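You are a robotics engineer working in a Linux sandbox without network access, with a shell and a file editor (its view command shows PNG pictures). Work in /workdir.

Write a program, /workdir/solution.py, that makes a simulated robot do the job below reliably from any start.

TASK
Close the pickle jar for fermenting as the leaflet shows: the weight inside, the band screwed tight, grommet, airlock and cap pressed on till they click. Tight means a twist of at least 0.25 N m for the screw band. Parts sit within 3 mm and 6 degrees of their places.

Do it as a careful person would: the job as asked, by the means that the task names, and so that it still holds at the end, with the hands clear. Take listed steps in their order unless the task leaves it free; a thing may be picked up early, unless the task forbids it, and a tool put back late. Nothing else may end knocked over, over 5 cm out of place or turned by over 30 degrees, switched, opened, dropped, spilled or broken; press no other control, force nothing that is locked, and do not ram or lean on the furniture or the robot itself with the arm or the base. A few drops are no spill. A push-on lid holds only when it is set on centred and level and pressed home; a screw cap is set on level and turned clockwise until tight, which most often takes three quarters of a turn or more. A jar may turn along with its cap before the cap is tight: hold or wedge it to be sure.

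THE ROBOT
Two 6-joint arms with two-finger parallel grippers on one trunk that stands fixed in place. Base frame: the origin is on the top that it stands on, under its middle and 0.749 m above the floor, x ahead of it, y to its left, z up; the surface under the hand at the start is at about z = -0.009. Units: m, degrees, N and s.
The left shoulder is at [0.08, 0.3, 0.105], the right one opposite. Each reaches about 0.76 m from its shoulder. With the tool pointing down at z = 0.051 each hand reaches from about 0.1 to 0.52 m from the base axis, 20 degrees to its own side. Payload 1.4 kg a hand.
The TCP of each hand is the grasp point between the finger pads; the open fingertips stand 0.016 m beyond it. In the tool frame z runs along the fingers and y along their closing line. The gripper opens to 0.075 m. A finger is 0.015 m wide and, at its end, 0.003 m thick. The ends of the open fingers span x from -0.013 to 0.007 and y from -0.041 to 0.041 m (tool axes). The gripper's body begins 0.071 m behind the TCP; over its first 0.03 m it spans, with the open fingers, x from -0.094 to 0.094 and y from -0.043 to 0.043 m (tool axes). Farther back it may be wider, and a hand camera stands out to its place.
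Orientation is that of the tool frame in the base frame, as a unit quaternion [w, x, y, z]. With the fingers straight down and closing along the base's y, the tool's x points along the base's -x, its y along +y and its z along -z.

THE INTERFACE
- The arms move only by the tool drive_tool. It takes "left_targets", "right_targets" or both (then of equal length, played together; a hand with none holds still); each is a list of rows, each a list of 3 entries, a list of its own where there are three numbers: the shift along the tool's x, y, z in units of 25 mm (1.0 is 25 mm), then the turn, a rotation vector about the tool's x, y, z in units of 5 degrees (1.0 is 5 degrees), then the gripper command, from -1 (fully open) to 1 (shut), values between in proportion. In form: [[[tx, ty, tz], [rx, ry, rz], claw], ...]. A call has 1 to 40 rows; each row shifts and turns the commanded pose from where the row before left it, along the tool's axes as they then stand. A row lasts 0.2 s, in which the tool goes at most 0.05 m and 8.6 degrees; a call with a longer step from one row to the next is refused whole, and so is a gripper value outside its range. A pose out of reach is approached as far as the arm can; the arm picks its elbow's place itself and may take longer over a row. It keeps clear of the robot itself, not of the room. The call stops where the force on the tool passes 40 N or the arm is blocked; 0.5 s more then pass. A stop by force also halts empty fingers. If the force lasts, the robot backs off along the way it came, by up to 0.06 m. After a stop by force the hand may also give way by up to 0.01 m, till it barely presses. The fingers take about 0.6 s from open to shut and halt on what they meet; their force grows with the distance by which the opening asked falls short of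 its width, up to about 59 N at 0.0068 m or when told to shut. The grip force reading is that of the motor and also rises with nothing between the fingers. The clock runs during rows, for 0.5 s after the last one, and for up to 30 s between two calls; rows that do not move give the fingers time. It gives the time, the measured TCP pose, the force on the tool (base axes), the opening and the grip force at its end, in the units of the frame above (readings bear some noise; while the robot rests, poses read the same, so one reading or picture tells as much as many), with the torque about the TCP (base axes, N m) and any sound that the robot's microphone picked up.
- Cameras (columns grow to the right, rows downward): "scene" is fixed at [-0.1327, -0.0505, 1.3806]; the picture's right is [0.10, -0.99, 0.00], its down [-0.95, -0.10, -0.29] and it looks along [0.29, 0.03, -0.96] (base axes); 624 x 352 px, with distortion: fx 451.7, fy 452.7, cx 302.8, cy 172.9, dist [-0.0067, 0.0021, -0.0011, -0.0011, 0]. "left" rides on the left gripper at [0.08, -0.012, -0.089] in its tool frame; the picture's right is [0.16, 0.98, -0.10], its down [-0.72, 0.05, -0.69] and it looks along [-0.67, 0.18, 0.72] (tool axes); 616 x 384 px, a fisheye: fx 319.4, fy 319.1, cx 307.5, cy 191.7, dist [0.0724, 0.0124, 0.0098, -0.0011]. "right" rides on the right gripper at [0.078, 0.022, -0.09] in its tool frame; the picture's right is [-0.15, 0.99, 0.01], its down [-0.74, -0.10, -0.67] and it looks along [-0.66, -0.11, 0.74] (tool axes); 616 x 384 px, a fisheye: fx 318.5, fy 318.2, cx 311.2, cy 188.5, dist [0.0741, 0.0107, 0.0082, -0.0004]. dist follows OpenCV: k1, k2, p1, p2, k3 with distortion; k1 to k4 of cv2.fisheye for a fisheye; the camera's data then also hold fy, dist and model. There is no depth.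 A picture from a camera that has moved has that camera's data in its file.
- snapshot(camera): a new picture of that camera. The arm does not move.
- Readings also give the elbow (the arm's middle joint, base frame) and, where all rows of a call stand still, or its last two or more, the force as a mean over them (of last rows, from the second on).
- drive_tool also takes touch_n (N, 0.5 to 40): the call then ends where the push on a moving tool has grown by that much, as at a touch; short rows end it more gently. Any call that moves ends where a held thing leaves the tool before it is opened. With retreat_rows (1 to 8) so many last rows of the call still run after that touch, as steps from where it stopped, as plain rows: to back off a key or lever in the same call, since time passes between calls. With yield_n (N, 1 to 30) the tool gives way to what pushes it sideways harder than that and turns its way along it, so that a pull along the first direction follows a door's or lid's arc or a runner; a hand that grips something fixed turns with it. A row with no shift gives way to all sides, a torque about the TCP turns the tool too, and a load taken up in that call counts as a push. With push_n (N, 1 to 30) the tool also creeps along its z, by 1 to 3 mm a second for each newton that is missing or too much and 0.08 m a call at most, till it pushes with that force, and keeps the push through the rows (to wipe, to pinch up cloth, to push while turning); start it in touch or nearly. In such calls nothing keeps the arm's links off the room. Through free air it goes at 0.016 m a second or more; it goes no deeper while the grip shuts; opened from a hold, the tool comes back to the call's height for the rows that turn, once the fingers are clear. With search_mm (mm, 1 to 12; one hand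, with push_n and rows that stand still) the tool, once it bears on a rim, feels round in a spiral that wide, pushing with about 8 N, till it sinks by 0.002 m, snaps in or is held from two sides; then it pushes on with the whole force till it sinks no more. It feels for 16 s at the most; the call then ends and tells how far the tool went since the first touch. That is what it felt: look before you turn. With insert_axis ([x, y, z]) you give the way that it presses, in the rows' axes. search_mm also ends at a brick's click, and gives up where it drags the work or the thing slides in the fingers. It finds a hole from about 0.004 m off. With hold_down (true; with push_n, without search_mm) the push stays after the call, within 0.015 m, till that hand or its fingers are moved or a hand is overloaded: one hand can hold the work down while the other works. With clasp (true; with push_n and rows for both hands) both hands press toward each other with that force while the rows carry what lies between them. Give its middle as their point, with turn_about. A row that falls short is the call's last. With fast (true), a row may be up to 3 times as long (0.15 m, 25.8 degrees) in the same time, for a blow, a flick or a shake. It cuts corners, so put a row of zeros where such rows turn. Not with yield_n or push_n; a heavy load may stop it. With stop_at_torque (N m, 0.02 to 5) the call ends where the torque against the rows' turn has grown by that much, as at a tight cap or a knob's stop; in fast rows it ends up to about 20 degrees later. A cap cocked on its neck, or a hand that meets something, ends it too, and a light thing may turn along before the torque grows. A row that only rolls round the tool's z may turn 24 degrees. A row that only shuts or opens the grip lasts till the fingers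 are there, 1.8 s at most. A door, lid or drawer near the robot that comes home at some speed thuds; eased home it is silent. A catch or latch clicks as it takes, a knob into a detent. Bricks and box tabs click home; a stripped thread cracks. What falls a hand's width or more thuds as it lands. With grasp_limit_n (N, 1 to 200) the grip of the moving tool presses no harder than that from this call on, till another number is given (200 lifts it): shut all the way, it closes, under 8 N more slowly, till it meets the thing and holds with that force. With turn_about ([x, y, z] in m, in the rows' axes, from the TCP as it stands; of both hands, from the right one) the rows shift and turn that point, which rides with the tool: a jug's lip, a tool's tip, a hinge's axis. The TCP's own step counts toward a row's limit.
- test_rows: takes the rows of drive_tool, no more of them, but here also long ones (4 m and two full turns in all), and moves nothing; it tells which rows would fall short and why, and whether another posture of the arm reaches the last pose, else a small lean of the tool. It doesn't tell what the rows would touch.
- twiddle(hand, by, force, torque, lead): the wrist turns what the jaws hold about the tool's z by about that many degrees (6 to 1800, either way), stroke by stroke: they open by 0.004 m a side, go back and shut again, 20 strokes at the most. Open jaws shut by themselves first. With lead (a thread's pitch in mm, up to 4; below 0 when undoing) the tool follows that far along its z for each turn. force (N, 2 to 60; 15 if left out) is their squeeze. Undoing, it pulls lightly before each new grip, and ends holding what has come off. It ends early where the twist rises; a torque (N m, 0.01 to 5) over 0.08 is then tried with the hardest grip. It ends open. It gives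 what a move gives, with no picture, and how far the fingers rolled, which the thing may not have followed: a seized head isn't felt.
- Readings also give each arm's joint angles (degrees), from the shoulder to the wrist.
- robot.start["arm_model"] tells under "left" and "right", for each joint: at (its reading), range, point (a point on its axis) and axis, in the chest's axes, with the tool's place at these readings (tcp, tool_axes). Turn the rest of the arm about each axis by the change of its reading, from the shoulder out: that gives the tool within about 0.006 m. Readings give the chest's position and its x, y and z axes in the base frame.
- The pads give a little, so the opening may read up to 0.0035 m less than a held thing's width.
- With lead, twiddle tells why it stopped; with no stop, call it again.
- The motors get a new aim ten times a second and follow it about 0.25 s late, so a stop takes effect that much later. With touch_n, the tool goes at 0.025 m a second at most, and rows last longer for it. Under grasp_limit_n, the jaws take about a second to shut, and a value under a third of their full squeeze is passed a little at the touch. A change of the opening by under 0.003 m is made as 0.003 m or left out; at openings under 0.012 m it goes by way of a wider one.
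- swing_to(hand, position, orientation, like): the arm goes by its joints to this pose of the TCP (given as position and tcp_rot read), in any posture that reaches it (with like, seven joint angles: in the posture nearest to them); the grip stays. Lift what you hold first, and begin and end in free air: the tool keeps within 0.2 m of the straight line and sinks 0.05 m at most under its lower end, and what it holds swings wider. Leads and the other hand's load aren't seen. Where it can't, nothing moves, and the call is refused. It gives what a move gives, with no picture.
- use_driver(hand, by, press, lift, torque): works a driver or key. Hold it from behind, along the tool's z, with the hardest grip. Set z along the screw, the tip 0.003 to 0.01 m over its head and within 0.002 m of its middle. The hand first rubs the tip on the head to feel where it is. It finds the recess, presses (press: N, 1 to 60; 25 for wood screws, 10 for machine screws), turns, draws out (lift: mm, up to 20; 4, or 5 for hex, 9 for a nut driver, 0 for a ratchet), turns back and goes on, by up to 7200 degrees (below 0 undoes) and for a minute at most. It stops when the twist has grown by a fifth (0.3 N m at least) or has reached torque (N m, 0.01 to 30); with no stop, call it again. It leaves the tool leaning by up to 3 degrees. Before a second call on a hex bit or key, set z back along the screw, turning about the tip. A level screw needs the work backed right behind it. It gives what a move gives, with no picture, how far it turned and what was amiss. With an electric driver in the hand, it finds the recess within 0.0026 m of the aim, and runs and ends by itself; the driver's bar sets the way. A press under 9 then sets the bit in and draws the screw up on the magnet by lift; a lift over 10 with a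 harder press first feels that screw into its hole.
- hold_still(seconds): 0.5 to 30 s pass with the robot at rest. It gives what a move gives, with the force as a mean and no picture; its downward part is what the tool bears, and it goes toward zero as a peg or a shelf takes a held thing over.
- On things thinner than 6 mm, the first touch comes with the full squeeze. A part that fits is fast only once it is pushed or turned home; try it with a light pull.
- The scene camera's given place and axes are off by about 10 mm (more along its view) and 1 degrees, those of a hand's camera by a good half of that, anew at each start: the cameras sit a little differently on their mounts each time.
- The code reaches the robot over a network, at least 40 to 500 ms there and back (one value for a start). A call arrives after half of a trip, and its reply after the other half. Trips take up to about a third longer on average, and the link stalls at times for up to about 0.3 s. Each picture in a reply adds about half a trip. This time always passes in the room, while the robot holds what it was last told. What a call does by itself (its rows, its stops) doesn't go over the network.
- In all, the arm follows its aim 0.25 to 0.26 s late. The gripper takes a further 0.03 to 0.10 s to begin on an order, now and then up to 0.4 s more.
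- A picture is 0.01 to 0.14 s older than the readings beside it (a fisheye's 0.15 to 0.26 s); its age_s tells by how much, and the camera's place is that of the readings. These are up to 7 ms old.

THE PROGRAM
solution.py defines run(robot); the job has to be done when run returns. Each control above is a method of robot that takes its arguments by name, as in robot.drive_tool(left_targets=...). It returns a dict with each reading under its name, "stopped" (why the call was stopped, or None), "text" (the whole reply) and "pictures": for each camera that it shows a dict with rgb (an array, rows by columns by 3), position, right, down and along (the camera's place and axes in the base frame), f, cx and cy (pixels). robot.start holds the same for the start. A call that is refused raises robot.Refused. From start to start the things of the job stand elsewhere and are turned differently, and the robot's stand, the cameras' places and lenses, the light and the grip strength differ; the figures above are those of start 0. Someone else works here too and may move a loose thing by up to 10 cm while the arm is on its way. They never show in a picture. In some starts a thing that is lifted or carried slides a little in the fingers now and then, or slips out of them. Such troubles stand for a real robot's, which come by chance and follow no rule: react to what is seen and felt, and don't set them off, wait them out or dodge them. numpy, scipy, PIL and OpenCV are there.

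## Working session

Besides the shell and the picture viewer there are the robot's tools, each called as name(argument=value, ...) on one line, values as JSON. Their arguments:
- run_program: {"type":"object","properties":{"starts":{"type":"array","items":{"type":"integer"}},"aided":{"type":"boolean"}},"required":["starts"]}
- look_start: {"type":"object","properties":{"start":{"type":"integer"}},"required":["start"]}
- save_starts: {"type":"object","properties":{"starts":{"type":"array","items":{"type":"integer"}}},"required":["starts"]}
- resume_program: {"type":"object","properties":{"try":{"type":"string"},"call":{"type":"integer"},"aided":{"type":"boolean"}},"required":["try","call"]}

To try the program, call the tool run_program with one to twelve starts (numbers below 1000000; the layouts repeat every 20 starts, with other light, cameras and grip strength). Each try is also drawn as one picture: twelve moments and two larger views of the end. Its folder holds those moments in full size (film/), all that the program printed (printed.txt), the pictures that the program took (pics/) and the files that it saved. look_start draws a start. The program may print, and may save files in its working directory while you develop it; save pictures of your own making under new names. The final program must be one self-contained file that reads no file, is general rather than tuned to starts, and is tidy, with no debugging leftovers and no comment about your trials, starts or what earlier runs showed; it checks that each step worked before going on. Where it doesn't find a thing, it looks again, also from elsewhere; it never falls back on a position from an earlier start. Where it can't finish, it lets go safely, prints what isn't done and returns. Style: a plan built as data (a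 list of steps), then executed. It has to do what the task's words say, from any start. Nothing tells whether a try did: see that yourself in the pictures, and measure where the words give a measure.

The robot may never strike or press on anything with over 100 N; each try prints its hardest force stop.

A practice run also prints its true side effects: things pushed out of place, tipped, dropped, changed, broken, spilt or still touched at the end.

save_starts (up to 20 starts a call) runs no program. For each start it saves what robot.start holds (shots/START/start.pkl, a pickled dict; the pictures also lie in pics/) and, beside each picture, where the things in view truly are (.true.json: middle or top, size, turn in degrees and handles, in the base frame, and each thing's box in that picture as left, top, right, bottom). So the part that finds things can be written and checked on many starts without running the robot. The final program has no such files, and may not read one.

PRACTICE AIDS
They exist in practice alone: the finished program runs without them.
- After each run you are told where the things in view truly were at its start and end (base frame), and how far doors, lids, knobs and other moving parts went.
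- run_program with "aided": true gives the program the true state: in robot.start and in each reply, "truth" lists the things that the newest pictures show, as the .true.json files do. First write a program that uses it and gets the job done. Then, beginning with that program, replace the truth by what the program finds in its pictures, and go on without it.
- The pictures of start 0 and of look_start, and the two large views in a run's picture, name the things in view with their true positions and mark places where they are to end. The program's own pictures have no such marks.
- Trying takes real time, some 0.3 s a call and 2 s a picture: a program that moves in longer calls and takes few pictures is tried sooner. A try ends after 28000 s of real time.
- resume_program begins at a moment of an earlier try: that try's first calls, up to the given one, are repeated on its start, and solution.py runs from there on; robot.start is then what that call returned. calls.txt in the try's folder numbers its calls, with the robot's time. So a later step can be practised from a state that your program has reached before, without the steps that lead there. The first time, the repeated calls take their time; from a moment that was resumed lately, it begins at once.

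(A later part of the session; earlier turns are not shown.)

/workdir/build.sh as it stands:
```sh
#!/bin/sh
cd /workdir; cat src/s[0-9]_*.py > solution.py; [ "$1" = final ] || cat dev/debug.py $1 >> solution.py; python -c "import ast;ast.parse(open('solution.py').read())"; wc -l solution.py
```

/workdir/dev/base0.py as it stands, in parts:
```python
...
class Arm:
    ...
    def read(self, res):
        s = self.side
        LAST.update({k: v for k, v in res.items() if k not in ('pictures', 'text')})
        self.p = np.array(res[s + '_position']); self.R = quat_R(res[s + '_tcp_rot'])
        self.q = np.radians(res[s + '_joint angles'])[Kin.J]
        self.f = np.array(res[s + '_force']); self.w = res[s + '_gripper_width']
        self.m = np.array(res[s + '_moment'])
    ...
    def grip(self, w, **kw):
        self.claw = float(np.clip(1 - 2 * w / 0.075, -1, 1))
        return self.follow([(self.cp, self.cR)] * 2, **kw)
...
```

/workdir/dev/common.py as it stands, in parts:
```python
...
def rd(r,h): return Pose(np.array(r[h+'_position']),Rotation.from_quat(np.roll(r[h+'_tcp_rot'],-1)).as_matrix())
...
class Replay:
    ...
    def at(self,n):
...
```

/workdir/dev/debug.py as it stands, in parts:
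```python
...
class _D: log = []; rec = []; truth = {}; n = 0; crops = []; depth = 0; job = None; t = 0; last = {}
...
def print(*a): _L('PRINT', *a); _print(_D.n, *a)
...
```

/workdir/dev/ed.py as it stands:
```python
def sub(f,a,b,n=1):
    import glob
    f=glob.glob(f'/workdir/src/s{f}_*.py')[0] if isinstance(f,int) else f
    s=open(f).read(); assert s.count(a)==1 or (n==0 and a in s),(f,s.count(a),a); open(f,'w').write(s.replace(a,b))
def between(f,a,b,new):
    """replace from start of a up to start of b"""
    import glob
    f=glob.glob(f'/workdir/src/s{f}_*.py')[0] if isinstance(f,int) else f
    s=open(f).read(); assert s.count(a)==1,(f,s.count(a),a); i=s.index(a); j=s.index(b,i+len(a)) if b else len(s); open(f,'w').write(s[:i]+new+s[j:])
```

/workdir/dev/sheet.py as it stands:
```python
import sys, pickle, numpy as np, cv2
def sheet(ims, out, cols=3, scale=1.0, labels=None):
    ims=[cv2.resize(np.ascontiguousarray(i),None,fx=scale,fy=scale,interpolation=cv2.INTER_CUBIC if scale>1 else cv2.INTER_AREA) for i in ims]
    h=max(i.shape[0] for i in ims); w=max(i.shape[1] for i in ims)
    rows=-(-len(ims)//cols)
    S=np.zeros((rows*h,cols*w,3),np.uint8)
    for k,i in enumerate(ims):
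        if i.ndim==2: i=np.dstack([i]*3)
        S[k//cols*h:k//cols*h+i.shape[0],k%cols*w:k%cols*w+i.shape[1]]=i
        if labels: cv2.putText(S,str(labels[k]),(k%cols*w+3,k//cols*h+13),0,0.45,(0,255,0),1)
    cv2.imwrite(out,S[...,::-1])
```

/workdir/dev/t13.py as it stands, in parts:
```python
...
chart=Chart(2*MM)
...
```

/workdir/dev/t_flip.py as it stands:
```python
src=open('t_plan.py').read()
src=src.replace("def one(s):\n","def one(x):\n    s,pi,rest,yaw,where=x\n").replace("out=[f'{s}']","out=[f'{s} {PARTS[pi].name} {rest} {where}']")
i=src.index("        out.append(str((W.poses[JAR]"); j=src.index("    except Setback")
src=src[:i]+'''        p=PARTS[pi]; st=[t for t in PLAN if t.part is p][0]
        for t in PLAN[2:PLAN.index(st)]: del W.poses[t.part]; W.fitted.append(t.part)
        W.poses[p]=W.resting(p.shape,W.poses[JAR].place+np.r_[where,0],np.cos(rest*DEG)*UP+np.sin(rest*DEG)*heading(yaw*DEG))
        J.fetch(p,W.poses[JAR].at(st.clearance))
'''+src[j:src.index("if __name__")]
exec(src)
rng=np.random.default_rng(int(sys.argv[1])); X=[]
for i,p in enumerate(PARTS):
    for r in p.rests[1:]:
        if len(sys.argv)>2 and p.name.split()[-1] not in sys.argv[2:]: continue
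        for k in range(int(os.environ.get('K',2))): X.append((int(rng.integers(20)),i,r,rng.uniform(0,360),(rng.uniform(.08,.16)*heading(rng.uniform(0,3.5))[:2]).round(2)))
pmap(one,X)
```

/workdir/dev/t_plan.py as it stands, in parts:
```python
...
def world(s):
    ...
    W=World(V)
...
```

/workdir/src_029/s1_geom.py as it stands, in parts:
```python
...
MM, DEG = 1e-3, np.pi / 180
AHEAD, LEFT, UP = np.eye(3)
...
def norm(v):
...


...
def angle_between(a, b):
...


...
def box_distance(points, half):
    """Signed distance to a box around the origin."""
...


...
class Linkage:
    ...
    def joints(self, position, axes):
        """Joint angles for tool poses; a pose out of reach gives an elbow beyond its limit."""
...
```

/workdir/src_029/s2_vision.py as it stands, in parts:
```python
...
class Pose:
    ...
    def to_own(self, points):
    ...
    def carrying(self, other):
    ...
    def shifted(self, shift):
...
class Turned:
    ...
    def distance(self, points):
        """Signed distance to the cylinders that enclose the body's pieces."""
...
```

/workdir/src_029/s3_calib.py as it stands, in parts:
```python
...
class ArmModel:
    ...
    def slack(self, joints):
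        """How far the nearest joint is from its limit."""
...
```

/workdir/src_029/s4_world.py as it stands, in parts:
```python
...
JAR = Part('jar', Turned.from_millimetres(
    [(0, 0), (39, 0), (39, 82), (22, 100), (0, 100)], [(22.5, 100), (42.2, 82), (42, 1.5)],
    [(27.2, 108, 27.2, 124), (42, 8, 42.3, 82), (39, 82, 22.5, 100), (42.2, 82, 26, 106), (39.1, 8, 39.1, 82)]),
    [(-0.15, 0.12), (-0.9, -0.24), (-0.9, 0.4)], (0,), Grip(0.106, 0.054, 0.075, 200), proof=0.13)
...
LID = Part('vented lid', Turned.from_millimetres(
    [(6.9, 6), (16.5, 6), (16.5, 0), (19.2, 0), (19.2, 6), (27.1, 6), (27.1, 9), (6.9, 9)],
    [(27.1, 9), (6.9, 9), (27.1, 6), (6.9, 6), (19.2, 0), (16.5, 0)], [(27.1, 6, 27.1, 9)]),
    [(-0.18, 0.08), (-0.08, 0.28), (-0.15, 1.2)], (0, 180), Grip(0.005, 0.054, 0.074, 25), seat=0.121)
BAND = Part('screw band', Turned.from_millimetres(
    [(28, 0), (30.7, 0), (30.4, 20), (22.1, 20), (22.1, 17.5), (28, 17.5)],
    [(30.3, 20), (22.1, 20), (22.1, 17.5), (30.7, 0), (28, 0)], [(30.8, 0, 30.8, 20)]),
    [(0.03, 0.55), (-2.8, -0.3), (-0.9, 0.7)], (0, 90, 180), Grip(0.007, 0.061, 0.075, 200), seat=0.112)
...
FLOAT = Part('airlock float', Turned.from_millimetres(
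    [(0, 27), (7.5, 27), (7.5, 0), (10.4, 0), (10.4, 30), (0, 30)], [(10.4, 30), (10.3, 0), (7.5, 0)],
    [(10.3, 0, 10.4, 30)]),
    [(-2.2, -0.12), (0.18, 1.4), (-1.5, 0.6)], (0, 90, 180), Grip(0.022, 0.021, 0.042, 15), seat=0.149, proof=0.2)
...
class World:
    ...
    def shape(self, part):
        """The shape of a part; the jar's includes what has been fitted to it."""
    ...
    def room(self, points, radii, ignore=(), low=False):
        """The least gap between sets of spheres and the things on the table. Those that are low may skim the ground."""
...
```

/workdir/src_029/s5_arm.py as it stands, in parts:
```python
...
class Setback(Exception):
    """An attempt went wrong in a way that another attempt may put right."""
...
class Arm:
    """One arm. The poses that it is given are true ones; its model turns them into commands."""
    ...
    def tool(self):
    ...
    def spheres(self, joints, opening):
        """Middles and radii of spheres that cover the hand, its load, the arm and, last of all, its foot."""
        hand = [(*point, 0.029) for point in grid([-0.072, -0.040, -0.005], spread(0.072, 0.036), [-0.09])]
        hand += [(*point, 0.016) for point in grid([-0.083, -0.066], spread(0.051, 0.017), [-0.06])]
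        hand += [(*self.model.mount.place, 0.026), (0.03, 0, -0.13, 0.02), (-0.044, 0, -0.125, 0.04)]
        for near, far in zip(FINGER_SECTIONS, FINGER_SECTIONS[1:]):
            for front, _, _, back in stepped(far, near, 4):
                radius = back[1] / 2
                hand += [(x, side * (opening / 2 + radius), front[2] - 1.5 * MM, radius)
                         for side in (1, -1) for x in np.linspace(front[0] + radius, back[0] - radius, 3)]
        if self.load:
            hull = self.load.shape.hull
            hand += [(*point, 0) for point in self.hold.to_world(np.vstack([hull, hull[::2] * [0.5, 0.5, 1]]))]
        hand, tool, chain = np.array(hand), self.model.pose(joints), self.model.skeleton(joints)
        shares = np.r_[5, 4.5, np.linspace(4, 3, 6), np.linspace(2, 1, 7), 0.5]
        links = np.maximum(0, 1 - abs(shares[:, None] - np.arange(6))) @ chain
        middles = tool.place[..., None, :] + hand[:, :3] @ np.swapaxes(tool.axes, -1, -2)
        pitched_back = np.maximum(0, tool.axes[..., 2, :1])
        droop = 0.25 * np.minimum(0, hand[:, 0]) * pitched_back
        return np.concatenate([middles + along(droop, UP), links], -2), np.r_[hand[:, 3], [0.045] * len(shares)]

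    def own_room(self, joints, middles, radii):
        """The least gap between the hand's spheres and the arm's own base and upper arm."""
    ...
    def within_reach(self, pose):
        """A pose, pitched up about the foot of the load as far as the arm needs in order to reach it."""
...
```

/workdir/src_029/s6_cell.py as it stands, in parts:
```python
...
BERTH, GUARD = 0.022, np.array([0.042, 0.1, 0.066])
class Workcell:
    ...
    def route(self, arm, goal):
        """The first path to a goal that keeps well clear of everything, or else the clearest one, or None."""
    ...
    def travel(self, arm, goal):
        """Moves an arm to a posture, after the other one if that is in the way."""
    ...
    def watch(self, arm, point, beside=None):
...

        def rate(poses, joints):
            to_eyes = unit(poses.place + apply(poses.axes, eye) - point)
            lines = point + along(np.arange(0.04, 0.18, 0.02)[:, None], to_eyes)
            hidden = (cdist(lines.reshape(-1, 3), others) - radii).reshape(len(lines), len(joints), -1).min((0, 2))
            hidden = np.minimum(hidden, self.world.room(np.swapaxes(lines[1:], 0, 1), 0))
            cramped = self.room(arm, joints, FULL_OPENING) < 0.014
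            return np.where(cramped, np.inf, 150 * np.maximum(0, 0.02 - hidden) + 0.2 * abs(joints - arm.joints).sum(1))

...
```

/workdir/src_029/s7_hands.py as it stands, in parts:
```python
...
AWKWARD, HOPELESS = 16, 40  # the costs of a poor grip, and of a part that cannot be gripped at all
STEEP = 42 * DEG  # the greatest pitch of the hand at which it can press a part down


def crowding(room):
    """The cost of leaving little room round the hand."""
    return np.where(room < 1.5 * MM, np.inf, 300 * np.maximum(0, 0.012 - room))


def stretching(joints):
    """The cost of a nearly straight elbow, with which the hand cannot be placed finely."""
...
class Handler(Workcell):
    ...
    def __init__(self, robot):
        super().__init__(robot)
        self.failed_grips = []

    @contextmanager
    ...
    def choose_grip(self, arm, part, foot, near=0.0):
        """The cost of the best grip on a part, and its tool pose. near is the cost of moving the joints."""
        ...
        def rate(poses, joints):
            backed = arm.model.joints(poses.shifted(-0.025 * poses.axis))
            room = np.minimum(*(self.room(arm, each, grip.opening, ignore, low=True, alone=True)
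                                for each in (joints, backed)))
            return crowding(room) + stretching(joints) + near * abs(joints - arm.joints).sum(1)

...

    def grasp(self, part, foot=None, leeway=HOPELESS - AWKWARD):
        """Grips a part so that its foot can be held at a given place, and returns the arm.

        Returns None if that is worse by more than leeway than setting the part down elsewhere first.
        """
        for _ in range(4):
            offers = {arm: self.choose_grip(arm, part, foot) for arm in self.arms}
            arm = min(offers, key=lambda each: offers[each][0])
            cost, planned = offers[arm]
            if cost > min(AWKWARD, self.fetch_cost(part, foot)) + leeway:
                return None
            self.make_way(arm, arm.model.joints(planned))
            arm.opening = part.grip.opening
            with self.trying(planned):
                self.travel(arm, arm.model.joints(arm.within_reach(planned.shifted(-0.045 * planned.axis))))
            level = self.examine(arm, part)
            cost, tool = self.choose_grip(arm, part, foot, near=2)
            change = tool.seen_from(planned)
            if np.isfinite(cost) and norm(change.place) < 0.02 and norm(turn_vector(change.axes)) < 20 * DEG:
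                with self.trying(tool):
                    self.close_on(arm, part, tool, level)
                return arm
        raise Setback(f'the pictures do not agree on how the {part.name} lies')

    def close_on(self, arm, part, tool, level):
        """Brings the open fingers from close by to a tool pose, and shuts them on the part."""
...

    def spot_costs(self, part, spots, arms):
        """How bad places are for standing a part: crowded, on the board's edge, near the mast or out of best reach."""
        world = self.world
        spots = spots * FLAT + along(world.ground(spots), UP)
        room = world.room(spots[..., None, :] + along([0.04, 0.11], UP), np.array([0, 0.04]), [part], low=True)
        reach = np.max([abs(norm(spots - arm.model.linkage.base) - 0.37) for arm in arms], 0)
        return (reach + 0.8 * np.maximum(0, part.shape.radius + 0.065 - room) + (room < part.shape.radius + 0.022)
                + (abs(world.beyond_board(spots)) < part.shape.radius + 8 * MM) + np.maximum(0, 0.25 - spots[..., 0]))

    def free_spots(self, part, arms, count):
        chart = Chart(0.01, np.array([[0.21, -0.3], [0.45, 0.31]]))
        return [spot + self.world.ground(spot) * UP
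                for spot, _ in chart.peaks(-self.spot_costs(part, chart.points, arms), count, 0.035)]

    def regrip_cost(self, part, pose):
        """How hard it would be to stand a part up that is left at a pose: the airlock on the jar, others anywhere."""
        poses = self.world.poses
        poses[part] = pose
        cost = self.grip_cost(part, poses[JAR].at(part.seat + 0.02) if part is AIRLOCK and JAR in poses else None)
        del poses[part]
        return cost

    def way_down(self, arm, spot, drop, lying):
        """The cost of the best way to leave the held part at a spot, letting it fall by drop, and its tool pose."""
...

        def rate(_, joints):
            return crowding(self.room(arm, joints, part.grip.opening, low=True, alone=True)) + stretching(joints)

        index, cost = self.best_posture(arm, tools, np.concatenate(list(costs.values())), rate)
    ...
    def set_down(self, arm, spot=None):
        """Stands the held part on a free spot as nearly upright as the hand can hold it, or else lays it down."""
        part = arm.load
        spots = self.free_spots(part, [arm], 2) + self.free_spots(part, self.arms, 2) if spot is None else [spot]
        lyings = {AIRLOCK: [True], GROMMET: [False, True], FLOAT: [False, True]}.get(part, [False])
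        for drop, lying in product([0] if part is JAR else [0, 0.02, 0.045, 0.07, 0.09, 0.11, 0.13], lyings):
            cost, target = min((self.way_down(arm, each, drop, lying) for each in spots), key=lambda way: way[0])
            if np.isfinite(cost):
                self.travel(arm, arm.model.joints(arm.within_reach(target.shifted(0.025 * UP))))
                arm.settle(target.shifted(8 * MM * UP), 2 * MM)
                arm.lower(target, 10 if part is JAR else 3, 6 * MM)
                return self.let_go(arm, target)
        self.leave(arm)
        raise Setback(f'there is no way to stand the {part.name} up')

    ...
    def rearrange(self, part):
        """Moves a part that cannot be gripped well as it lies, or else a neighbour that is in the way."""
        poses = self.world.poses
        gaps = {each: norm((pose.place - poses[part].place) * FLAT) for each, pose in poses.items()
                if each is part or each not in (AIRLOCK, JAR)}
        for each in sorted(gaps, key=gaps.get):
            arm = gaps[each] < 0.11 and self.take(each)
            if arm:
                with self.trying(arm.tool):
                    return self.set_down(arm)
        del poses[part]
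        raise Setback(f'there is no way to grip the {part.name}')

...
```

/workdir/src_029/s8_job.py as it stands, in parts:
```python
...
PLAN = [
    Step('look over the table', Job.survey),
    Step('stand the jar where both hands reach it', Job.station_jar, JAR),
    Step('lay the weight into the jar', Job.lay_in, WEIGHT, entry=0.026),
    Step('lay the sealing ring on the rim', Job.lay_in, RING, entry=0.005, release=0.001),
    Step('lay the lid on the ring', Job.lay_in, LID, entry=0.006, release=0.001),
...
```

```bash
cd /workdir/dev && cat > t30.py <<'EOF'
exec(open('common.py').read())
def parts(J,arm,joints,opening,ignore,low=True):
    middles,radii=arm.spheres(joints,opening)
    as_read = middles + (arm.model.linkage.pose(joints)[0] - arm.model.pose(joints).place)[:, None]
    guards = np.min([(box_distance(as_read - each.model.linkage.base, GUARD) - radii)[:, radii < 0.045].min(1) for each in J.arms],0)
    return np.c_[J.world.room(middles[:, :-1], radii[:-1], ignore, low & (radii[:-1] < 0.02)),arm.own_room(joints,middles,radii),guards]*1e3
if __name__=='__main__':
  for s,n,p,side in ((207,156,LID,0),(204,414,FLOAT,1)):
    R=Replay(30,s); L=[l for l in R.looks if l['n']<=n][-1]; R.at(L); J=R.job; W=J.world; arm=J.arms[side]
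    for a in J.arms: a.load=None
    print(s,W.poses[p].place*1e3,'base',arm.model.linkage.base*1e3,arm.model.errors[:8]/DEG,arm.model.errors[8:11]*1e3)
    def bp(arm,tools,costs,rate):
        q=arm.model.joints(tools); sl=arm.model.slack(q); u=np.flatnonzero((sl>-2*DEG)&np.isfinite(costs))
        A=parts(J,arm,q[u],p.grip.opening,[p]); B=parts(J,arm,arm.model.joints(tools[u].shifted(-.025*tools[u].axis)),p.grip.opening,[p])
        m=np.minimum(A.min(1),B.min(1))
        for i in np.argsort(-m)[:14]: print((q[u[i]]/DEG).round(),'sl %.0f'%(sl[u[i]]/DEG),A[i].round(1),B[i].round(1),'c %.1f'%costs[u[i]],'pitch %.0f'%(angle_between(tools[u[i]].axis,-W.poses[p].axis)/DEG))
        return 0,np.inf
    J.best_posture=bp; J.choose_grip(arm,p,None)
  R=Replay(30,207); R.at(223); J=R.job; W=J.world; arm=J.arms[1]; W.fitted.append(LID); W.poses.pop(LID,None)
  arm.reading=rd(R.rec[226][2],'right'); print(arm.joints/DEG, parts(J,arm,arm.joints[None],.075,[],False))
  m,r=arm.spheres(arm.joints[None],.075); m=m[0]
  for p,pose in W.poses.items():
    d=W.shape(p).distance(pose.to_own(m))-r; print(p.name,d.min()*1e3,m[d.argmin()]*1e3,r[d.argmin()])
  for mid,half in W.fixtures: d=box_distance(m-mid,half)-r; print(d[:-1].min()*1e3,end=' ')
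  print(R.rec[226][2]['right_moment'],R.rec[226][2]['right_force'],R.rec[226][2].get('right_mean force'))
EOF
python t30.py
```

```text
207 [160.17 321.58   4.5 ] base [ 59.8 300.1   0. ] [ 0.11 -0.52 -0.15  0.66 -1.38  0.13  0.06 -0.92] [ 4.82  1.94 -2.  ]
[  37.   91. -125.   10.   -8.  -21.] sl 21 [17.9  2.9 11.7] [29.8  8.1 18.6] c 2.9 pitch 25
[  34.   84. -121.    8.   -7.  -16.] sl 19 [14.5  2.8 15.6] [27.4  6.5 23.3] c 3.3 pitch 30
[  39.   85. -123.    8.   -9.  -19.] sl 19 [17.9  2.8 11.8] [30.3  9.9 19.5] c 3.3 pitch 30
[  40.   80. -121.    7.  -10.  -17.] sl 18 [13.5  2.7 10.3] [30.6 11.6 20.4] c 3.8 pitch 35
[  41.   74. -118.    5.  -10.  -15.] sl 16 [ 2.8  2.6 10. ] [20.1 12.8 21.3] c 4.2 pitch 40
[  35.   78. -119.    6.   -8.  -14.] sl 17 [-0.3  3.8 15.6] [28.4  7.7 24.4] c 3.8 pitch 35
[  36.   73. -117.    4.   -9.  -13.] sl 15 [-0.5  4.9 15.6] [15.9  8.9 25.5] c 4.2 pitch 40
[  43.   87. -124.    9.  -10.  -22.] sl 20 [16.3 -0.7  6.5] [27.5  5.3 16.1] c 3.3 pitch 30
[  44.   81. -122.    8.  -11.  -20.] sl 18 [14.5 -0.7  4.5] [23.3  6.9 17. ] c 3.8 pitch 35
[  45.   76. -120.    6.  -12.  -18.] sl 17 [ 2.7 -0.8  1.9] [ 8.1  8.5 17.7] c 4.2 pitch 40
[  33.   90. -124.    9.   -6.  -18.] sl 20 [14.5 -1.3 15.6] [26.3  5.4 22.2] c 2.9 pitch 25
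[  36.   97. -127.   11.   -6.  -23.] sl 22 [18.  -1.8  9.8] [29.1  6.4 17.7] c 2.5 pitch 20
[  49.   83. -124.    8.  -13.  -22.] sl 19 [15.4 -3.3 -0.5] [15.1  2.7 10.5] c 3.8 pitch 35
[  50.   77. -122.    7.  -14.  -20.] sl 18 [ 2.7 -3.3 -2.2] [-0.9  4.1 11.1] c 4.2 pitch 40
204 [  -9.56 -117.66   -3.78] base [  60.1 -300.1    0. ] [ 0.11 -0.99  0.05 -0.75  0.7   2.24  0.14 -0.59] [ 1.67 -1.39  0.05]
[ 124.  110. -135.   48.   -4.  -31.] sl 26 [-0.3 35.7 12. ] [ 9.7 23.  13.2] c 17.7 pitch 105
[ 122.  115. -138.   51.   -1.  -33.] sl 22 [-1.1 35.  10.8] [16.2 21.5  6.4] c 18.1 pitch 110
[ 119.  120. -142.   54.    3.  -36.] sl 18 [-1.7 34.8 10.3] [22.6 21.   1.2] c 18.5 pitch 115
[ 126.  105. -131.   44.   -7.  -29.] sl 30 [-1.9 37.2 14.7] [ 3.  26.  20.4] c 17.2 pitch 100
[ 116.  125. -146.   57.    8.  -38.] sl 15 [-2.3 30.4 10.2] [15.1 15.2 -0.9] c 18.9 pitch 120
[ 135.   96. -125.   39.  -20.  -20.] sl 35 [-2.4 36.6 15.3] [12.5 28.1 26.7] c 16.6 pitch 90
[ 112.  129. -149.   60.   13.  -41.] sl 11 [-2.7 26.8 10.6] [ 5.6  8.3 -1.1] c 19.3 pitch 125
[ 135.   91. -121.   35.  -21.  -17.] sl 36 [-2.8 40.6 22.7] [12.3 35.2 36.2] c 16.1 pitch 85
[ 105.  122. -145.   57.   22.  -43.] sl 15 [-3.1 28.2 14.8] [ 8.8 10.8  5.3] c 18.9 pitch 125
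[ 134.  102. -129.   43.  -18.  -22.] sl 31 [-3.4 33.7  9.3] [15.4 22.3 17.9] c 17.0 pitch 95
[ 109.  119. -142.   54.   16.  -41.] sl 18 [-3.4 33.8 15.5] [10.8 18.   6.7] c 18.5 pitch 120
[ 133.  107. -134.   47.  -16.  -25.] sl 27 [-4.3 31.6  5.6] [20.7 18.3 10.5] c 17.4 pitch 100
[ 136.   86. -117.   31.  -23.  -15.] sl 36 [-4.5 45.8 31. ] [10.  43.5 46.1] c 15.7 pitch 80
[ 131.  113. -138.   51.  -13.  -27.] sl 23 [-5.2 30.5  4. ] [27.6 16.   3.4] c 17.8 pitch 105
[ 72.09  52.4  -56.06  37.79  14.75 -18.31] [[  1.77 232.38  52.15]]
screw band 33.72984866762509 [159.29 217.84  57.54] 0.0015
airlock cap 261.52377831479345 [192.3   99.76  94.73] 0.026
airlock float 182.56243512509312 [192.3   99.76  94.73] 0.026
grommet 105.54736710245052 [239.65 216.62  75.25] 0.0032625
airlock 146.90513627092793 [192.3   99.76  94.73] 0.026
jar 1.7674102126814215 [192.3   99.76  94.73] 0.026
65.38796340176322 39.06283633933351 133.71216728065207 146.52481031916344 129.1615553987217 155.98758417883357 142.45806704061508 117.06510514140938 [-1.66, -0.04, 0.01] [0.3, 3.0, 10.2] [1.16, 5.5, 10.93]
```

```bash
cd /workdir/dev && diff -rq ../src ../src_029; cat > e.py <<'EOF'
from ed import *
sub(7,'''STEEP = 42 * DEG  # the greatest pitch of the hand at which it can press a part down
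''','''STEEP = 42 * DEG  # the greatest pitch of the hand at which it can press a part down
LEAST_ROOM, PADDING = 1.5 * MM, 8 * MM  # the gap that the hand should leave, and how much the models overstate sizes
BEST_REACH, SHORT_REACH = 0.37, 0.26  # from an arm's base; at the short one the hand can also be pitched back
''')
sub(7,'''def crowding(room):
    """The cost of leaving little room round the hand."""
    return np.where(room < 1.5 * MM, np.inf,''','''def crowding(room, least=LEAST_ROOM):
    """The cost of leaving little room round the hand."""
    return np.where(room < least, np.inf,''')
sub(7,"        self.failed_grips = []\n","        self.failed_grips, self.least_room = [], LEAST_ROOM\n")
sub(7,"return crowding(room) + stretching(joints) + near","return crowding(room, self.least_room) + stretching(joints) + near")
sub(7,"self.travel(arm, arm.model.joints(arm.within_reach(planned.shifted(-0.045 * planned.axis))))","self.travel(arm, self.standoff(arm, part, planned))")
sub(7,'''    def grasp(self, part,''','''    def standoff(self, arm, part, tool):
        """A posture a little behind a grip, or above that if there is no room, from which to look at the part."""
        backed = tool.shifted(-0.025 * tool.axis)
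        options = np.array([arm.model.joints(arm.within_reach(backed.shifted(0.02 * way)))
                            for way in (-tool.axis, UP, 0)])
        return options[np.minimum(self.room(arm, options, ignore=[part], alone=True), 0.01).argmax()]

    def grasp(self, part,''')
sub(7,'''                    self.close_on(arm, part, tool, level)
                return arm''','''                    self.close_on(arm, part, tool, level)
                self.least_room = LEAST_ROOM
                return arm''')
sub(7,"def spot_costs(self, part, spots, arms):","def spot_costs(self, part, spots, arms, reach=BEST_REACH):")
sub(7,'''near the mast or out of best reach."""''','''near the mast or off a given reach."""''')
sub(7,'''        reach = np.max([abs(norm(spots - arm.model.linkage.base) - 0.37) for arm in arms], 0)
        return (reach + 0.8''','''        miss = np.max([abs(norm(spots - arm.model.linkage.base) - reach) for arm in arms], 0)
        return (miss + 0.8''')
sub(7,"def free_spots(self, part, arms, count):","def free_spots(self, part, arms, count, reach=BEST_REACH):")
sub(7,"self.spot_costs(part, chart.points, arms), count","self.spot_costs(part, chart.points, arms, reach), count")
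sub(7,'''        def rate(_, joints):
            return crowding(self.room(arm, joints, part.grip.opening, low=True, alone=True)) + stretching(joints)
''','''        def rate(poses, joints):
            backed = arm.model.joints(poses.shifted(0.016 * UP - 0.03 * poses.axis))
            rooms = [self.room(arm, each, part.grip.opening, low=True, alone=True) for each in (joints, backed)]
            return crowding(np.minimum(*rooms)) + stretching(joints)
''')
sub(7,'''        spots = self.free_spots(part, [arm], 2) + self.free_spots(part, self.arms, 2) if spot is None else [spot]
''','''        choices = [[spot]]
        if spot is None:
            choices = [self.free_spots(part, [arm], 2) + self.free_spots(part, self.arms, 2),
                       self.free_spots(part, [arm], 3, SHORT_REACH)]
        drops = [0] if part is JAR else [0, 0.02, 0.045, 0.07, 0.09, 0.11, 0.13]
''')
sub(7,"for drop, lying in product([0] if part is JAR else [0, 0.02, 0.045, 0.07, 0.09, 0.11, 0.13], lyings):","for drop, lying, spots in product(drops, lyings, choices):")
EOF
python e.py && cd .. && awk 'length>120 {print FILENAME":"FNR": "$0}' src/*.py; ./build.sh; cd dev; cat > t31.py <<'EOF'
exec(open('common.py').read())
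R=Replay(30,204)
for n in (437,471,495,518,590):
    R.at(n); J=R.job; W=J.world; arm=[a for a in J.arms if a.load][0]; t0=time.time()
    J.travel=lambda a,g: J.route(a,g) is None and print('!ROUTE2')
    arm.settle=arm.lower=lambda *x:0
    def let_go(a,t):
        P=t.carrying(a.hold); print(n,(P.place*1e3).round(),'tilt',angle_between(P.axis,UP)/DEG,(a.model.joints(t)/DEG).round(),'%.1fs'%(time.time()-t0))
    J.let_go=let_go; J.set_down(arm)
R=Replay(30,207); R.at(223); J=R.job; W=J.world; arm=J.arms[1]; W.fitted.append(LID); W.poses.pop(LID,None)
c,t=J.choose_grip(arm,BAND,W.poses[JAR].at(PLAN[5].clearance)); arm.opening=.075
for q in (arm.model.joints(t),arm.model.joints(t.shifted(-.025*t.axis)),arm.model.joints(t.shifted(-.045*t.axis)),J.standoff(arm,BAND,t)): print(c,(arm.model.pose(q).place-t.place)*1e3,J.room(arm,q[None],ignore=[BAND],alone=True,low=True)*1e3)
EOF
python t31.py; timeout 500 python t_plan.py 2>&1 | cut -c1-200
```

```text
2287 solution.py
437 [346. -75.  10.] tilt 25.0 [  32.   96. -132.   90.   17.  -15.] 2.3s
471 [445. 300.   1.] tilt 90.0 [  -0.   91. -126.   77.   -0.   -5.] 13.4s
495 [445. 300.   1.] tilt 89.99999999999999 [  -0.   91. -126.   77.   -0.   -5.] 13.1s
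518 [431. 200.   1.] tilt 90.0 [  -5.   86. -120.   70.  -24.   27.] 13.1s
590 [445. 300.   1.] tilt 89.99999999999999 [   0.   91. -126.   77.   -1.   -5.] 13.0s
6.830000540661309 [ 0. -0. -0.] [14.92]
6.830000540661309 [  1.93 -14.48  20.29] [11.05]
6.830000540661309 [  3.47 -26.06  36.52] [-0.16]
6.830000540661309 [  1.93 -14.48  40.29] [11.15]
1 [31 10] ja:l10 ->[25  6]t0 we:l10 ri:l10 li:l10 ba:l10 gr:l10 ai:l16 fl:r26 ca:r24 40s
0 [30 16] we:NONE we:l-5 ->[23 -3]t0 we:l10 ri:l10 li:l10 ba:l10 gr:l10 ai:l12 fl:l28 ca:l18 44s
2 [35  4] ja:l10 ->[28  5]t0 we:l10 ri:l10 li:l10 ba:l38/c9 gr:r16 ai:r20 fl:r28 ca:r24 32s
3 [20 13] ja:l10 ->[26  7]t0 we:l12 ri:l10 li:r16 ba:l10 gr:l10 ai:r22 fl:r28 ca:r24 44s
4 [15  6] ja:l10 ->[24  2]t0 we:l10 ri:l10 li:r12 ba:l12 gr:l10 ai:r16 fl:NONE fl:r75/c18 ->[39 -1]t25 fl:r24 ca:r20 47s
5 [34  7] ja:l12 ->[31  2]t0 we:l12 ri:l10 li:NONE li:l-25 ->[25 18]t5 li:l12 ba:l28 gr:l12 ai:r20 fl:l24 ca:r24 50s
6 [41  5] ja:l20 ->[33 12]t0 we:l14 ri:l12 li:r36 ba:l14 gr:l14 ai:l20 fl:l26 ca:l26 36s
7 [41 19] ja:l10 ->[24  0]t0 we:r18 ri:l10 li:NONE li:l-30 ->[26 14]t5 li:l10 ba:r36 gr:l10 ai:l16 fl:r24 ca:r20 53s
8 [ 30 -18] ja:r28 ->[25 18]t0 we:l10 ri:l10 li:l14 ba:l10 gr:l10 ai:l24 fl:l24 ca:l34 40s
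9 [18 18] ja:l10 ->[27  8]t0 we:l12 ri:r16 li:l10 ba:l12 gr:l12 ai:r22 fl:r28 ca:r26 39s
10 [22  4] we:NONE we:l-0 ->[44 30]t0 we:l10 ri:r16 li:l10 ba:l10 gr:l10 ai:r18 fl:r26 ca:r22 50s
11 [ 23 -18] ja:r20 ->[25 11]t0 we:l10 ri:l10 li:l10 ba:l10 gr:l10 ai:l16 fl:l24 ca:l20 41s
12 [30 -9] ja:r12 ->[28 -4]t0 we:l18 ri:l14 li:l14 ba:l16 gr:l16 ai:r18 fl:r26 ca:r22 35s
13 [28 16] ja:l22 ->[ 29 -13]t0 we:r10 ri:l22 li:NONE li:l-10 ->[36 19]t0 li:l22 ba:l24 gr:l24 ai:r10 fl:r28 ca:r14 44s
14 [28  7] ja:l10 ->[29  0]t0 we:r36 ri:l10 li:l12 ba:l32 gr:r12 ai:r20 fl:r24 ca:r22 46s
15 [ 27 -15] ja:r14 ->[28  4]t0 we:l12 ri:l18 li:l10 ba:l12 gr:r14 ai:r20 fl:r28 ca:r22 39s
16 [40  4] ja:l18 ->[31  0]t0 we:r38 ri:l14 li:l16 ba:l16 gr:r16 ai:r24 fl:l28 ca:r24 30s
17 [28 -4] ja:r10 ->[28  0]t0 we:r12 ri:l12 li:r12 ba:l14 gr:r12 ai:r18 fl:r24 ca:r22 39s
18 [44 13] ja:l18 ->[25 -9]t0 we:l20 ri:r10 li:r10 ba:l20 gr:r10 ai:r14 fl:r24 ca:r20 39s
19 [20 -5] ja:r10 ->[21 -3]t0 we:l12 ri:l10 li:l12 ba:l12 gr:l12 ai:r16 fl:l26 ca:r20 35s
```

```bash
cd /workdir/dev && cat > t32.py <<'EOF'
exec(open('t30.py').read().split("if __name__")[0])
R=Replay(30,204)
for n in (471,700):
    R.at(n); J=R.job; W=J.world; arm=[a for a in J.arms if a.load][0]
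    def bp(arm,tools,costs,rate):
        q=arm.model.joints(tools); sl=arm.model.slack(q); u=np.flatnonzero((sl>2*DEG)&np.isfinite(costs))
        A=parts(J,arm,q[u],.042,[]); i=A.min(1).argmax(); m,r=arm.spheres(q[u[i]][None],.042)
        g=np.array([W.room(m[:,k:k+1],r[k:k+1],[],r[k:k+1]<.02)[0] for k in range(len(r)-1)]); k=g.argmin()
        print(n,(q[u[i]]/DEG).round(),A[i].round(1),'sphere',tools[u[i]].to_own(m[0,k])*1e3,r[k],'over table',(m[0,k,2]-r[k]-W.table)*1e3)
        return 0,np.inf
    J.best_posture=bp
    for s in J.free_spots(FLOAT,[arm],2)+J.free_spots(FLOAT,J.arms,2): J.way_down(arm,s,0,False)
EOF
python t32.py
```

```text
471 [ 13.  45. -57.  -3. -19. -49.] [  1.2 135.5 268. ] sphere [-15.65  -0.07  40.86] 0.0 over table -1.5909406008517024
471 [-27.  45. -57.  -3.  17.  40.] [  1.  129.9 238.9] sphere [-15.65  -0.07  40.86] 0.0 over table -1.6543461936954982
471 [ -29.   61.  -79.   29.  -25. -113.] [  1.2 199.5 233.7] sphere [-15.65  -0.07  40.86] 0.0 over table 13.388712931393664
471 [-33.  41. -46.  -5. -23. -64.] [  1.2 127.2 261.3] sphere [-15.65  -0.07  40.86] 0.0 over table 13.40677983390871
700 [ 13.  45. -57.  -3. -18. -49.] [  1.7 135.8 268.4] sphere [-14.24  -0.11  40.81] 0.0 over table -1.4346194326274666
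700 [-27.  45. -57.  -3.  17.  39.] [  1.5 130.3 239.1] sphere [-14.24  -0.11  40.81] 0.0 over table -1.4980250254715504
700 [ -29.   61.  -79.   28.  -25. -113.] [  1.6 199.1 233.7] sphere [-14.24  -0.11  40.81] 0.0 over table 13.54503409961799
700 [-33.  41. -46.  -5. -23. -64.] [  1.7 127.2 261.8] sphere [-14.24  -0.11  40.81] 0.0 over table 13.563101002133108
```

```bash
cd /workdir/dev && cat > e.py <<'EOF'
from ed import *
sub(7,'''BEST_REACH, SHORT_REACH = 0.37, 0.26  # from an arm's base; at the short one the hand can also be pitched back
''','')
sub(7,"def spot_costs(self, part, spots, arms, reach=BEST_REACH):","def spot_costs(self, part, spots, arms):")
sub(7,'''near the mast or off a given reach."""''','''near the mast or out of best reach."""''')
sub(7,'''        miss = np.max([abs(norm(spots - arm.model.linkage.base) - reach) for arm in arms], 0)
        return (miss + 0.8''','''        reach = np.max([abs(norm(spots - arm.model.linkage.base) - 0.37) for arm in arms], 0)
        return (reach + 0.8''')
sub(7,"def free_spots(self, part, arms, count, reach=BEST_REACH):","def free_spots(self, part, arms, count):")
sub(7,"self.spot_costs(part, chart.points, arms, reach), count","self.spot_costs(part, chart.points, arms), count")
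sub(7,'''        choices = [[spot]]
        if spot is None:
            choices = [self.free_spots(part, [arm], 2) + self.free_spots(part, self.arms, 2),
                       self.free_spots(part, [arm], 3, SHORT_REACH)]
        drops = [0] if part is JAR else [0, 0.02, 0.045, 0.07, 0.09, 0.11, 0.13]
''','''        spots = self.free_spots(part, [arm], 2) + self.free_spots(part, self.arms, 2) if spot is None else [spot]
''')
sub(7,"for drop, lying, spots in product(drops, lyings, choices):","for drop, lying in product([0] if part is JAR else [0, 0.02, 0.045, 0.07, 0.09, 0.11, 0.13], lyings):")
sub(5,"droop = 0.25 * np.minimum(0, hand[:, 0]) * pitched_back","droop = 0.25 * np.minimum(0, hand[:, 0]) * (hand[:, 3] > 0) * pitched_back")
sub(7,'''        del poses[part]
        raise Setback(f'there is no way to grip''','''        del poses[part]
        self.least_room = max(self.least_room - 3 * MM, -PADDING)
        raise Setback(f'there is no way to grip''')
sub(7,'''"""Moves a part that cannot be gripped well as it lies, or else a neighbour that is in the way."""''',
'''"""Moves a part that cannot be gripped well as it lies, or else a neighbour that is in the way.

        Where neither can be done, tighter grips are allowed for the next attempt.
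        """''')
EOF
python e.py && cd .. && awk 'length>120 {print FILENAME":"FNR": "$0}' src/*.py; ./build.sh; diff -r src_029 src; cd dev; python t31.py; timeout 520 python t_flip.py 1 2>&1 | cut -c1-200
```

```text
2286 solution.py
diff -r src_029/s5_arm.py src/s5_arm.py
102c102
<         droop = 0.25 * np.minimum(0, hand[:, 0]) * pitched_back
---
>         droop = 0.25 * np.minimum(0, hand[:, 0]) * (hand[:, 3] > 0) * pitched_back
diff -r src_029/s7_hands.py src/s7_hands.py
8a9
> LEAST_ROOM, PADDING = 1.5 * MM, 8 * MM  # the gap that the hand should leave, and how much the models overstate sizes
11c12
< def crowding(room):
---
> def crowding(room, least=LEAST_ROOM):
13c14
<     return np.where(room < 1.5 * MM, np.inf, 300 * np.maximum(0, 0.012 - room))
---
>     return np.where(room < least, np.inf, 300 * np.maximum(0, 0.012 - room))
26c27
<         self.failed_grips = []
---
>         self.failed_grips, self.least_room = [], LEAST_ROOM
69c70
<             return crowding(room) + stretching(joints) + near * abs(joints - arm.joints).sum(1)
---
>             return crowding(room, self.least_room) + stretching(joints) + near * abs(joints - arm.joints).sum(1)
105a107,113
>     def standoff(self, arm, part, tool):
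>         """A posture a little behind a grip, or above that if there is no room, from which to look at the part."""
>         backed = tool.shifted(-0.025 * tool.axis)
>         options = np.array([arm.model.joints(arm.within_reach(backed.shifted(0.02 * way)))
>                             for way in (-tool.axis, UP, 0)])
>         return options[np.minimum(self.room(arm, options, ignore=[part], alone=True), 0.01).argmax()]
> 
120c128
<                 self.travel(arm, arm.model.joints(arm.within_reach(planned.shifted(-0.045 * planned.axis))))
---
>                 self.travel(arm, self.standoff(arm, part, planned))
126a135
>                 self.least_room = LEAST_ROOM
248,249c257,260
<         def rate(_, joints):
<             return crowding(self.room(arm, joints, part.grip.opening, low=True, alone=True)) + stretching(joints)
---
>         def rate(poses, joints):
>             backed = arm.model.joints(poses.shifted(0.016 * UP - 0.03 * poses.axis))
>             rooms = [self.room(arm, each, part.grip.opening, low=True, alone=True) for each in (joints, backed)]
>             return crowding(np.minimum(*rooms)) + stretching(joints)
276c287,290
<         """Moves a part that cannot be gripped well as it lies, or else a neighbour that is in the way."""
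---
>         """Moves a part that cannot be gripped well as it lies, or else a neighbour that is in the way.
> 
>         Where neither can be done, tighter grips are allowed for the next attempt.
>         """
285a300
>         self.least_room = max(self.least_room - 3 * MM, -PADDING)
437 [346. -75.  10.] tilt 25.0 [  32.   96. -132.   90.   17.  -15.] 2.2s
471 [431. 303.  -7.] tilt 9.999999999999993 [ 19.  41. -59.  -5. -32. -53.] 0.4s
495 [431. 303.  -7.] tilt 10.0 [ 19.  41. -60.  -4. -33. -53.] 0.4s
518 [431. 303.  -7.] tilt 10.0 [ 19.  41. -60.  -4. -32. -54.] 0.4s
590 [431. 303.  -7.] tilt 9.999999999999991 [ 19.  41. -60.  -4. -32. -53.] 0.4s
6.830000540661309 [ 0. -0. -0.] [14.92]
6.830000540661309 [  1.93 -14.48  20.29] [11.05]
6.830000540661309 [  3.47 -26.06  36.52] [-0.16]
6.830000540661309 [  1.93 -14.48  40.29] [11.15]
10 screw band 90 [-0.11  0.03] ba:NONE ba:l-50/c8 ->[37 14]t15 ba:l10 3s
9 screw band 90 [-0.09 -0.02] ba:NONE ba:r-80/c22 ->[25  1]t35 ba:NONE ba:r55/c10 ->[26  1]t5 ba:l16 6s
5 screw band 180 [-0.07  0.04] ba:NONE ba:l-135/c23 ->[40 23]t55 ba:NONE ba:l95/c17 ->[22  0]t40 ba:NONE ba:r-50/c8 ->[25 -4]t10 ba:l12 7s
8 screw band 180 [-0.1   0.04] ba:NONE ba:l-140/c25 ->[37 11]t55 ba:NONE ba:r-45 ->[ 43 -30]t10 ba:r10 5s
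6 vented lid 180 [-0.09  0.05] li:NONE li:l-140/c23 ->[43 30]t60 li:NONE li:l65/c13 ->[43 30]t20 li:l20 4s
2 vented lid 180 [0.01 0.09] li:NONE li:l-140/c24 ->[42 22]t60 li:NONE li:l90/c17 ->[25 -5]t35 li:NONE li:r-45 ->[25 -5]t5 li:l12 7s
1 sealing ring 180 [-0.15 -0.04] ri:NONE ri:l-140/c25 ->[43 26]t60 ri:NONE ri:l70/c15 ->[43 30]t25 ri:l10 4s
5 sealing ring 180 [0.07 0.1 ] ri:NONE ri:l-135/c24 ->[40 23]t60 ri:NONE ri:l90/c17 ->[22 -1]t40 ri:NONE ri:r-40 ->[22 -1]t5 ri:l10 6s
14 airlock cap 90 [0.11 0.05] ca:NONE ca:l80/c16 ->[41 18]t30 ca:NONE ca:r-45/c12 ->[ 40 -21]t5 ca:r24 4s
3 airlock cap 90 [-0.08  0.12] ca:NONE ca:NONE SETBACK there is no way to grip the airlock cap 1s
15 airlock cap 180 [-0.    0.12] ca:NONE ca:l-135/c22 ->[35  7]t55 ca:NONE ca:l60/c13 ->[28  1]t10 ca:r18 5s
18 airlock cap 180 [-0.13  0.02] ca:NONE ca:l-140/c23 ->[29  1]t55 ca:NONE ca:r85/c16 ->[24 -0]t35 ca:NONE ca:l-50 ->[24 -0]t10 ca:l26 6s
4 airlock float 90 [-0.03  0.14] fl:NONE fl:NONE SETBACK there is no way to grip the airlock float 1s
11 airlock float 90 [0.12 0.07] fl:NONE fl:r-55/c11 ->[25  0]t15 fl:r28 2s
16 airlock float 180 [0.09 0.03] fl:NONE fl:NONE SETBACK there is no way to grip the airlock float 1s
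4 glass weight 138 [-0.01  0.15] we:NONE we:r-115/c29 ->[30 -1]t45 we:NONE we:l-45 ->[39 14]t5 we:l10 5s
17 glass weight 138 [-0.05  0.06] we:NONE we:l-90/c18 ->[27  9]t45 we:NONE we:l60/c11 ->[28  9]t5 we:r10 5s
5 grommet 52 [0.07 0.07] gr:NONE gr:l-55/c12 ->[42 22]t15 gr:l12 3s
14 grommet 52 [-0.14 -0.03] gr:NONE gr:l-35/c9 ->[41 18]t0 gr:l10 4s
17 grommet 90 [0.01 0.15] gr:NONE gr:l-40 ->[41 18]t0 gr:l16 2s
3 grommet 90 [-0.06  0.06] gr:NONE gr:NONE SETBACK there is no way to grip the grommet 1s
10 airlock float 180 [0.11 0.09] fl:NONE fl:l-140/c24 ->[29 -5]t100 fl:NONE fl:r-50 ->[28 -6]t10 fl:r26 27s
9 grommet 180 [-0.1   0.11] gr:NONE gr:NONE SETBACK there is no way to grip the grommet 1s
17 airlock 90 [0.12 0.08] ai:l66/c14 0s
16 airlock 90 [-0.08  0.07] ai:NONE ai:NONE fl:l-0 ->[43 29]t0 ai:NONE ai:l-50 ->[29 -5]t90 ai:r58/c10 8s
14 airlock 180 [0.05 0.06] ai:NONE ai:l145/c24 ->[40 15]t110 ai:l50/c9 5s
3 airlock 180 [-0.05  0.07] ai:NONE ai:NONE SETBACK there is no way to grip the airlock 1s
18 grommet 180 [0.1 0.1] gr:NONE gr:l-140/c26 ->[24  1]t110 gr:NONE gr:r-45 ->[24  0]t5 gr:l18 18s
```

View /workdir/runs/029_start201/film.png

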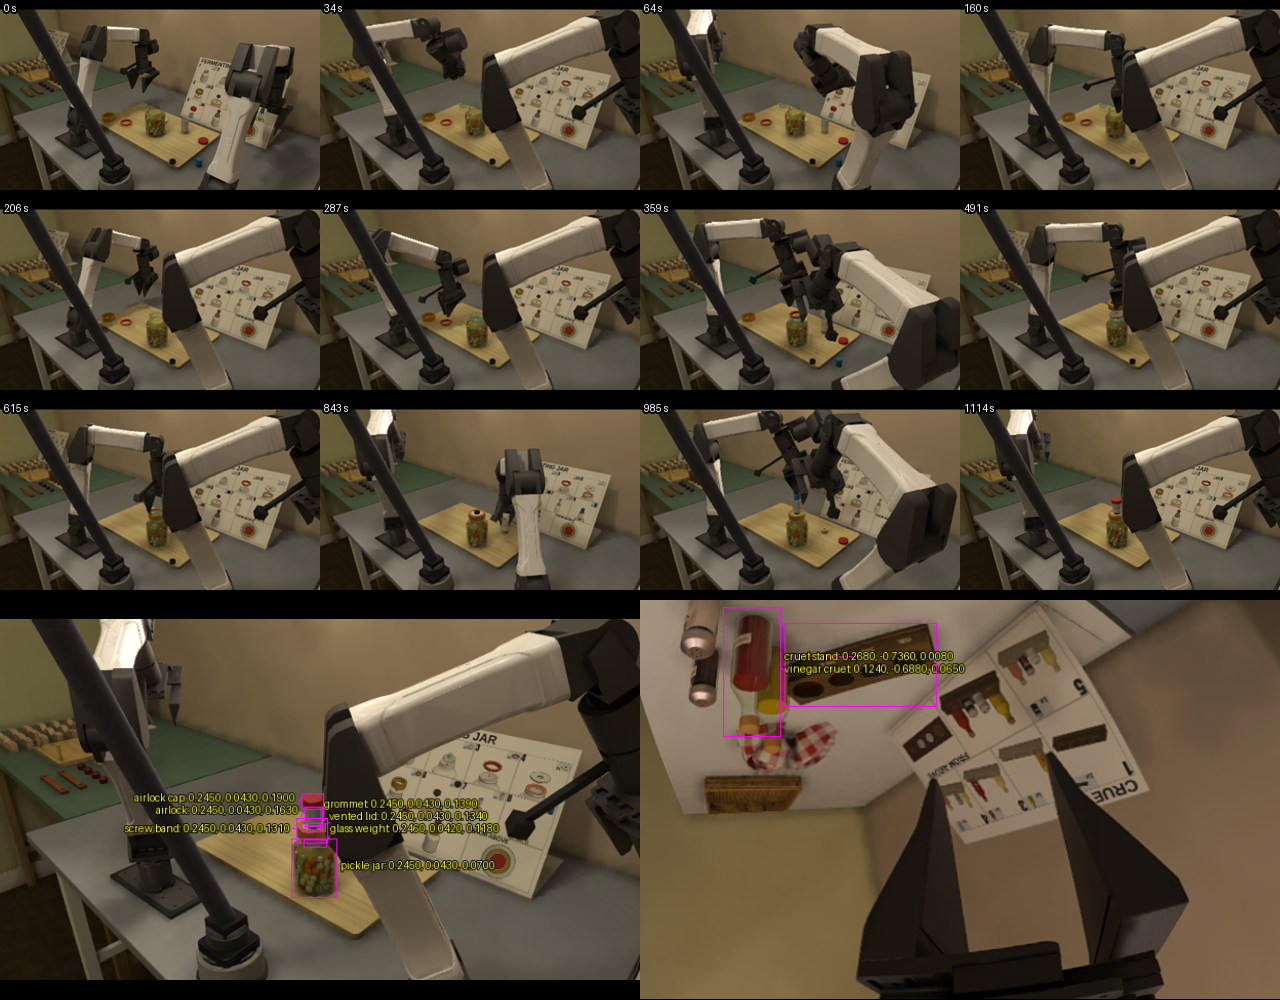

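```bash
cd /workdir && cat > dev/inj2.py <<'EOF'

_own = Arm.own_room
def _strict(self, *a):
    lid = _D.truth.get('vented lid')
    near = lid and norm(np.array(lid['centre'][:2]) - [0.154, 0.321]) < 0.01
    return _own(self, *a) - 0.006 * bool(near)
Arm.own_room = _strict
EOF
./build.sh dev/inj2.py
```

```text
2293 solution.py
```

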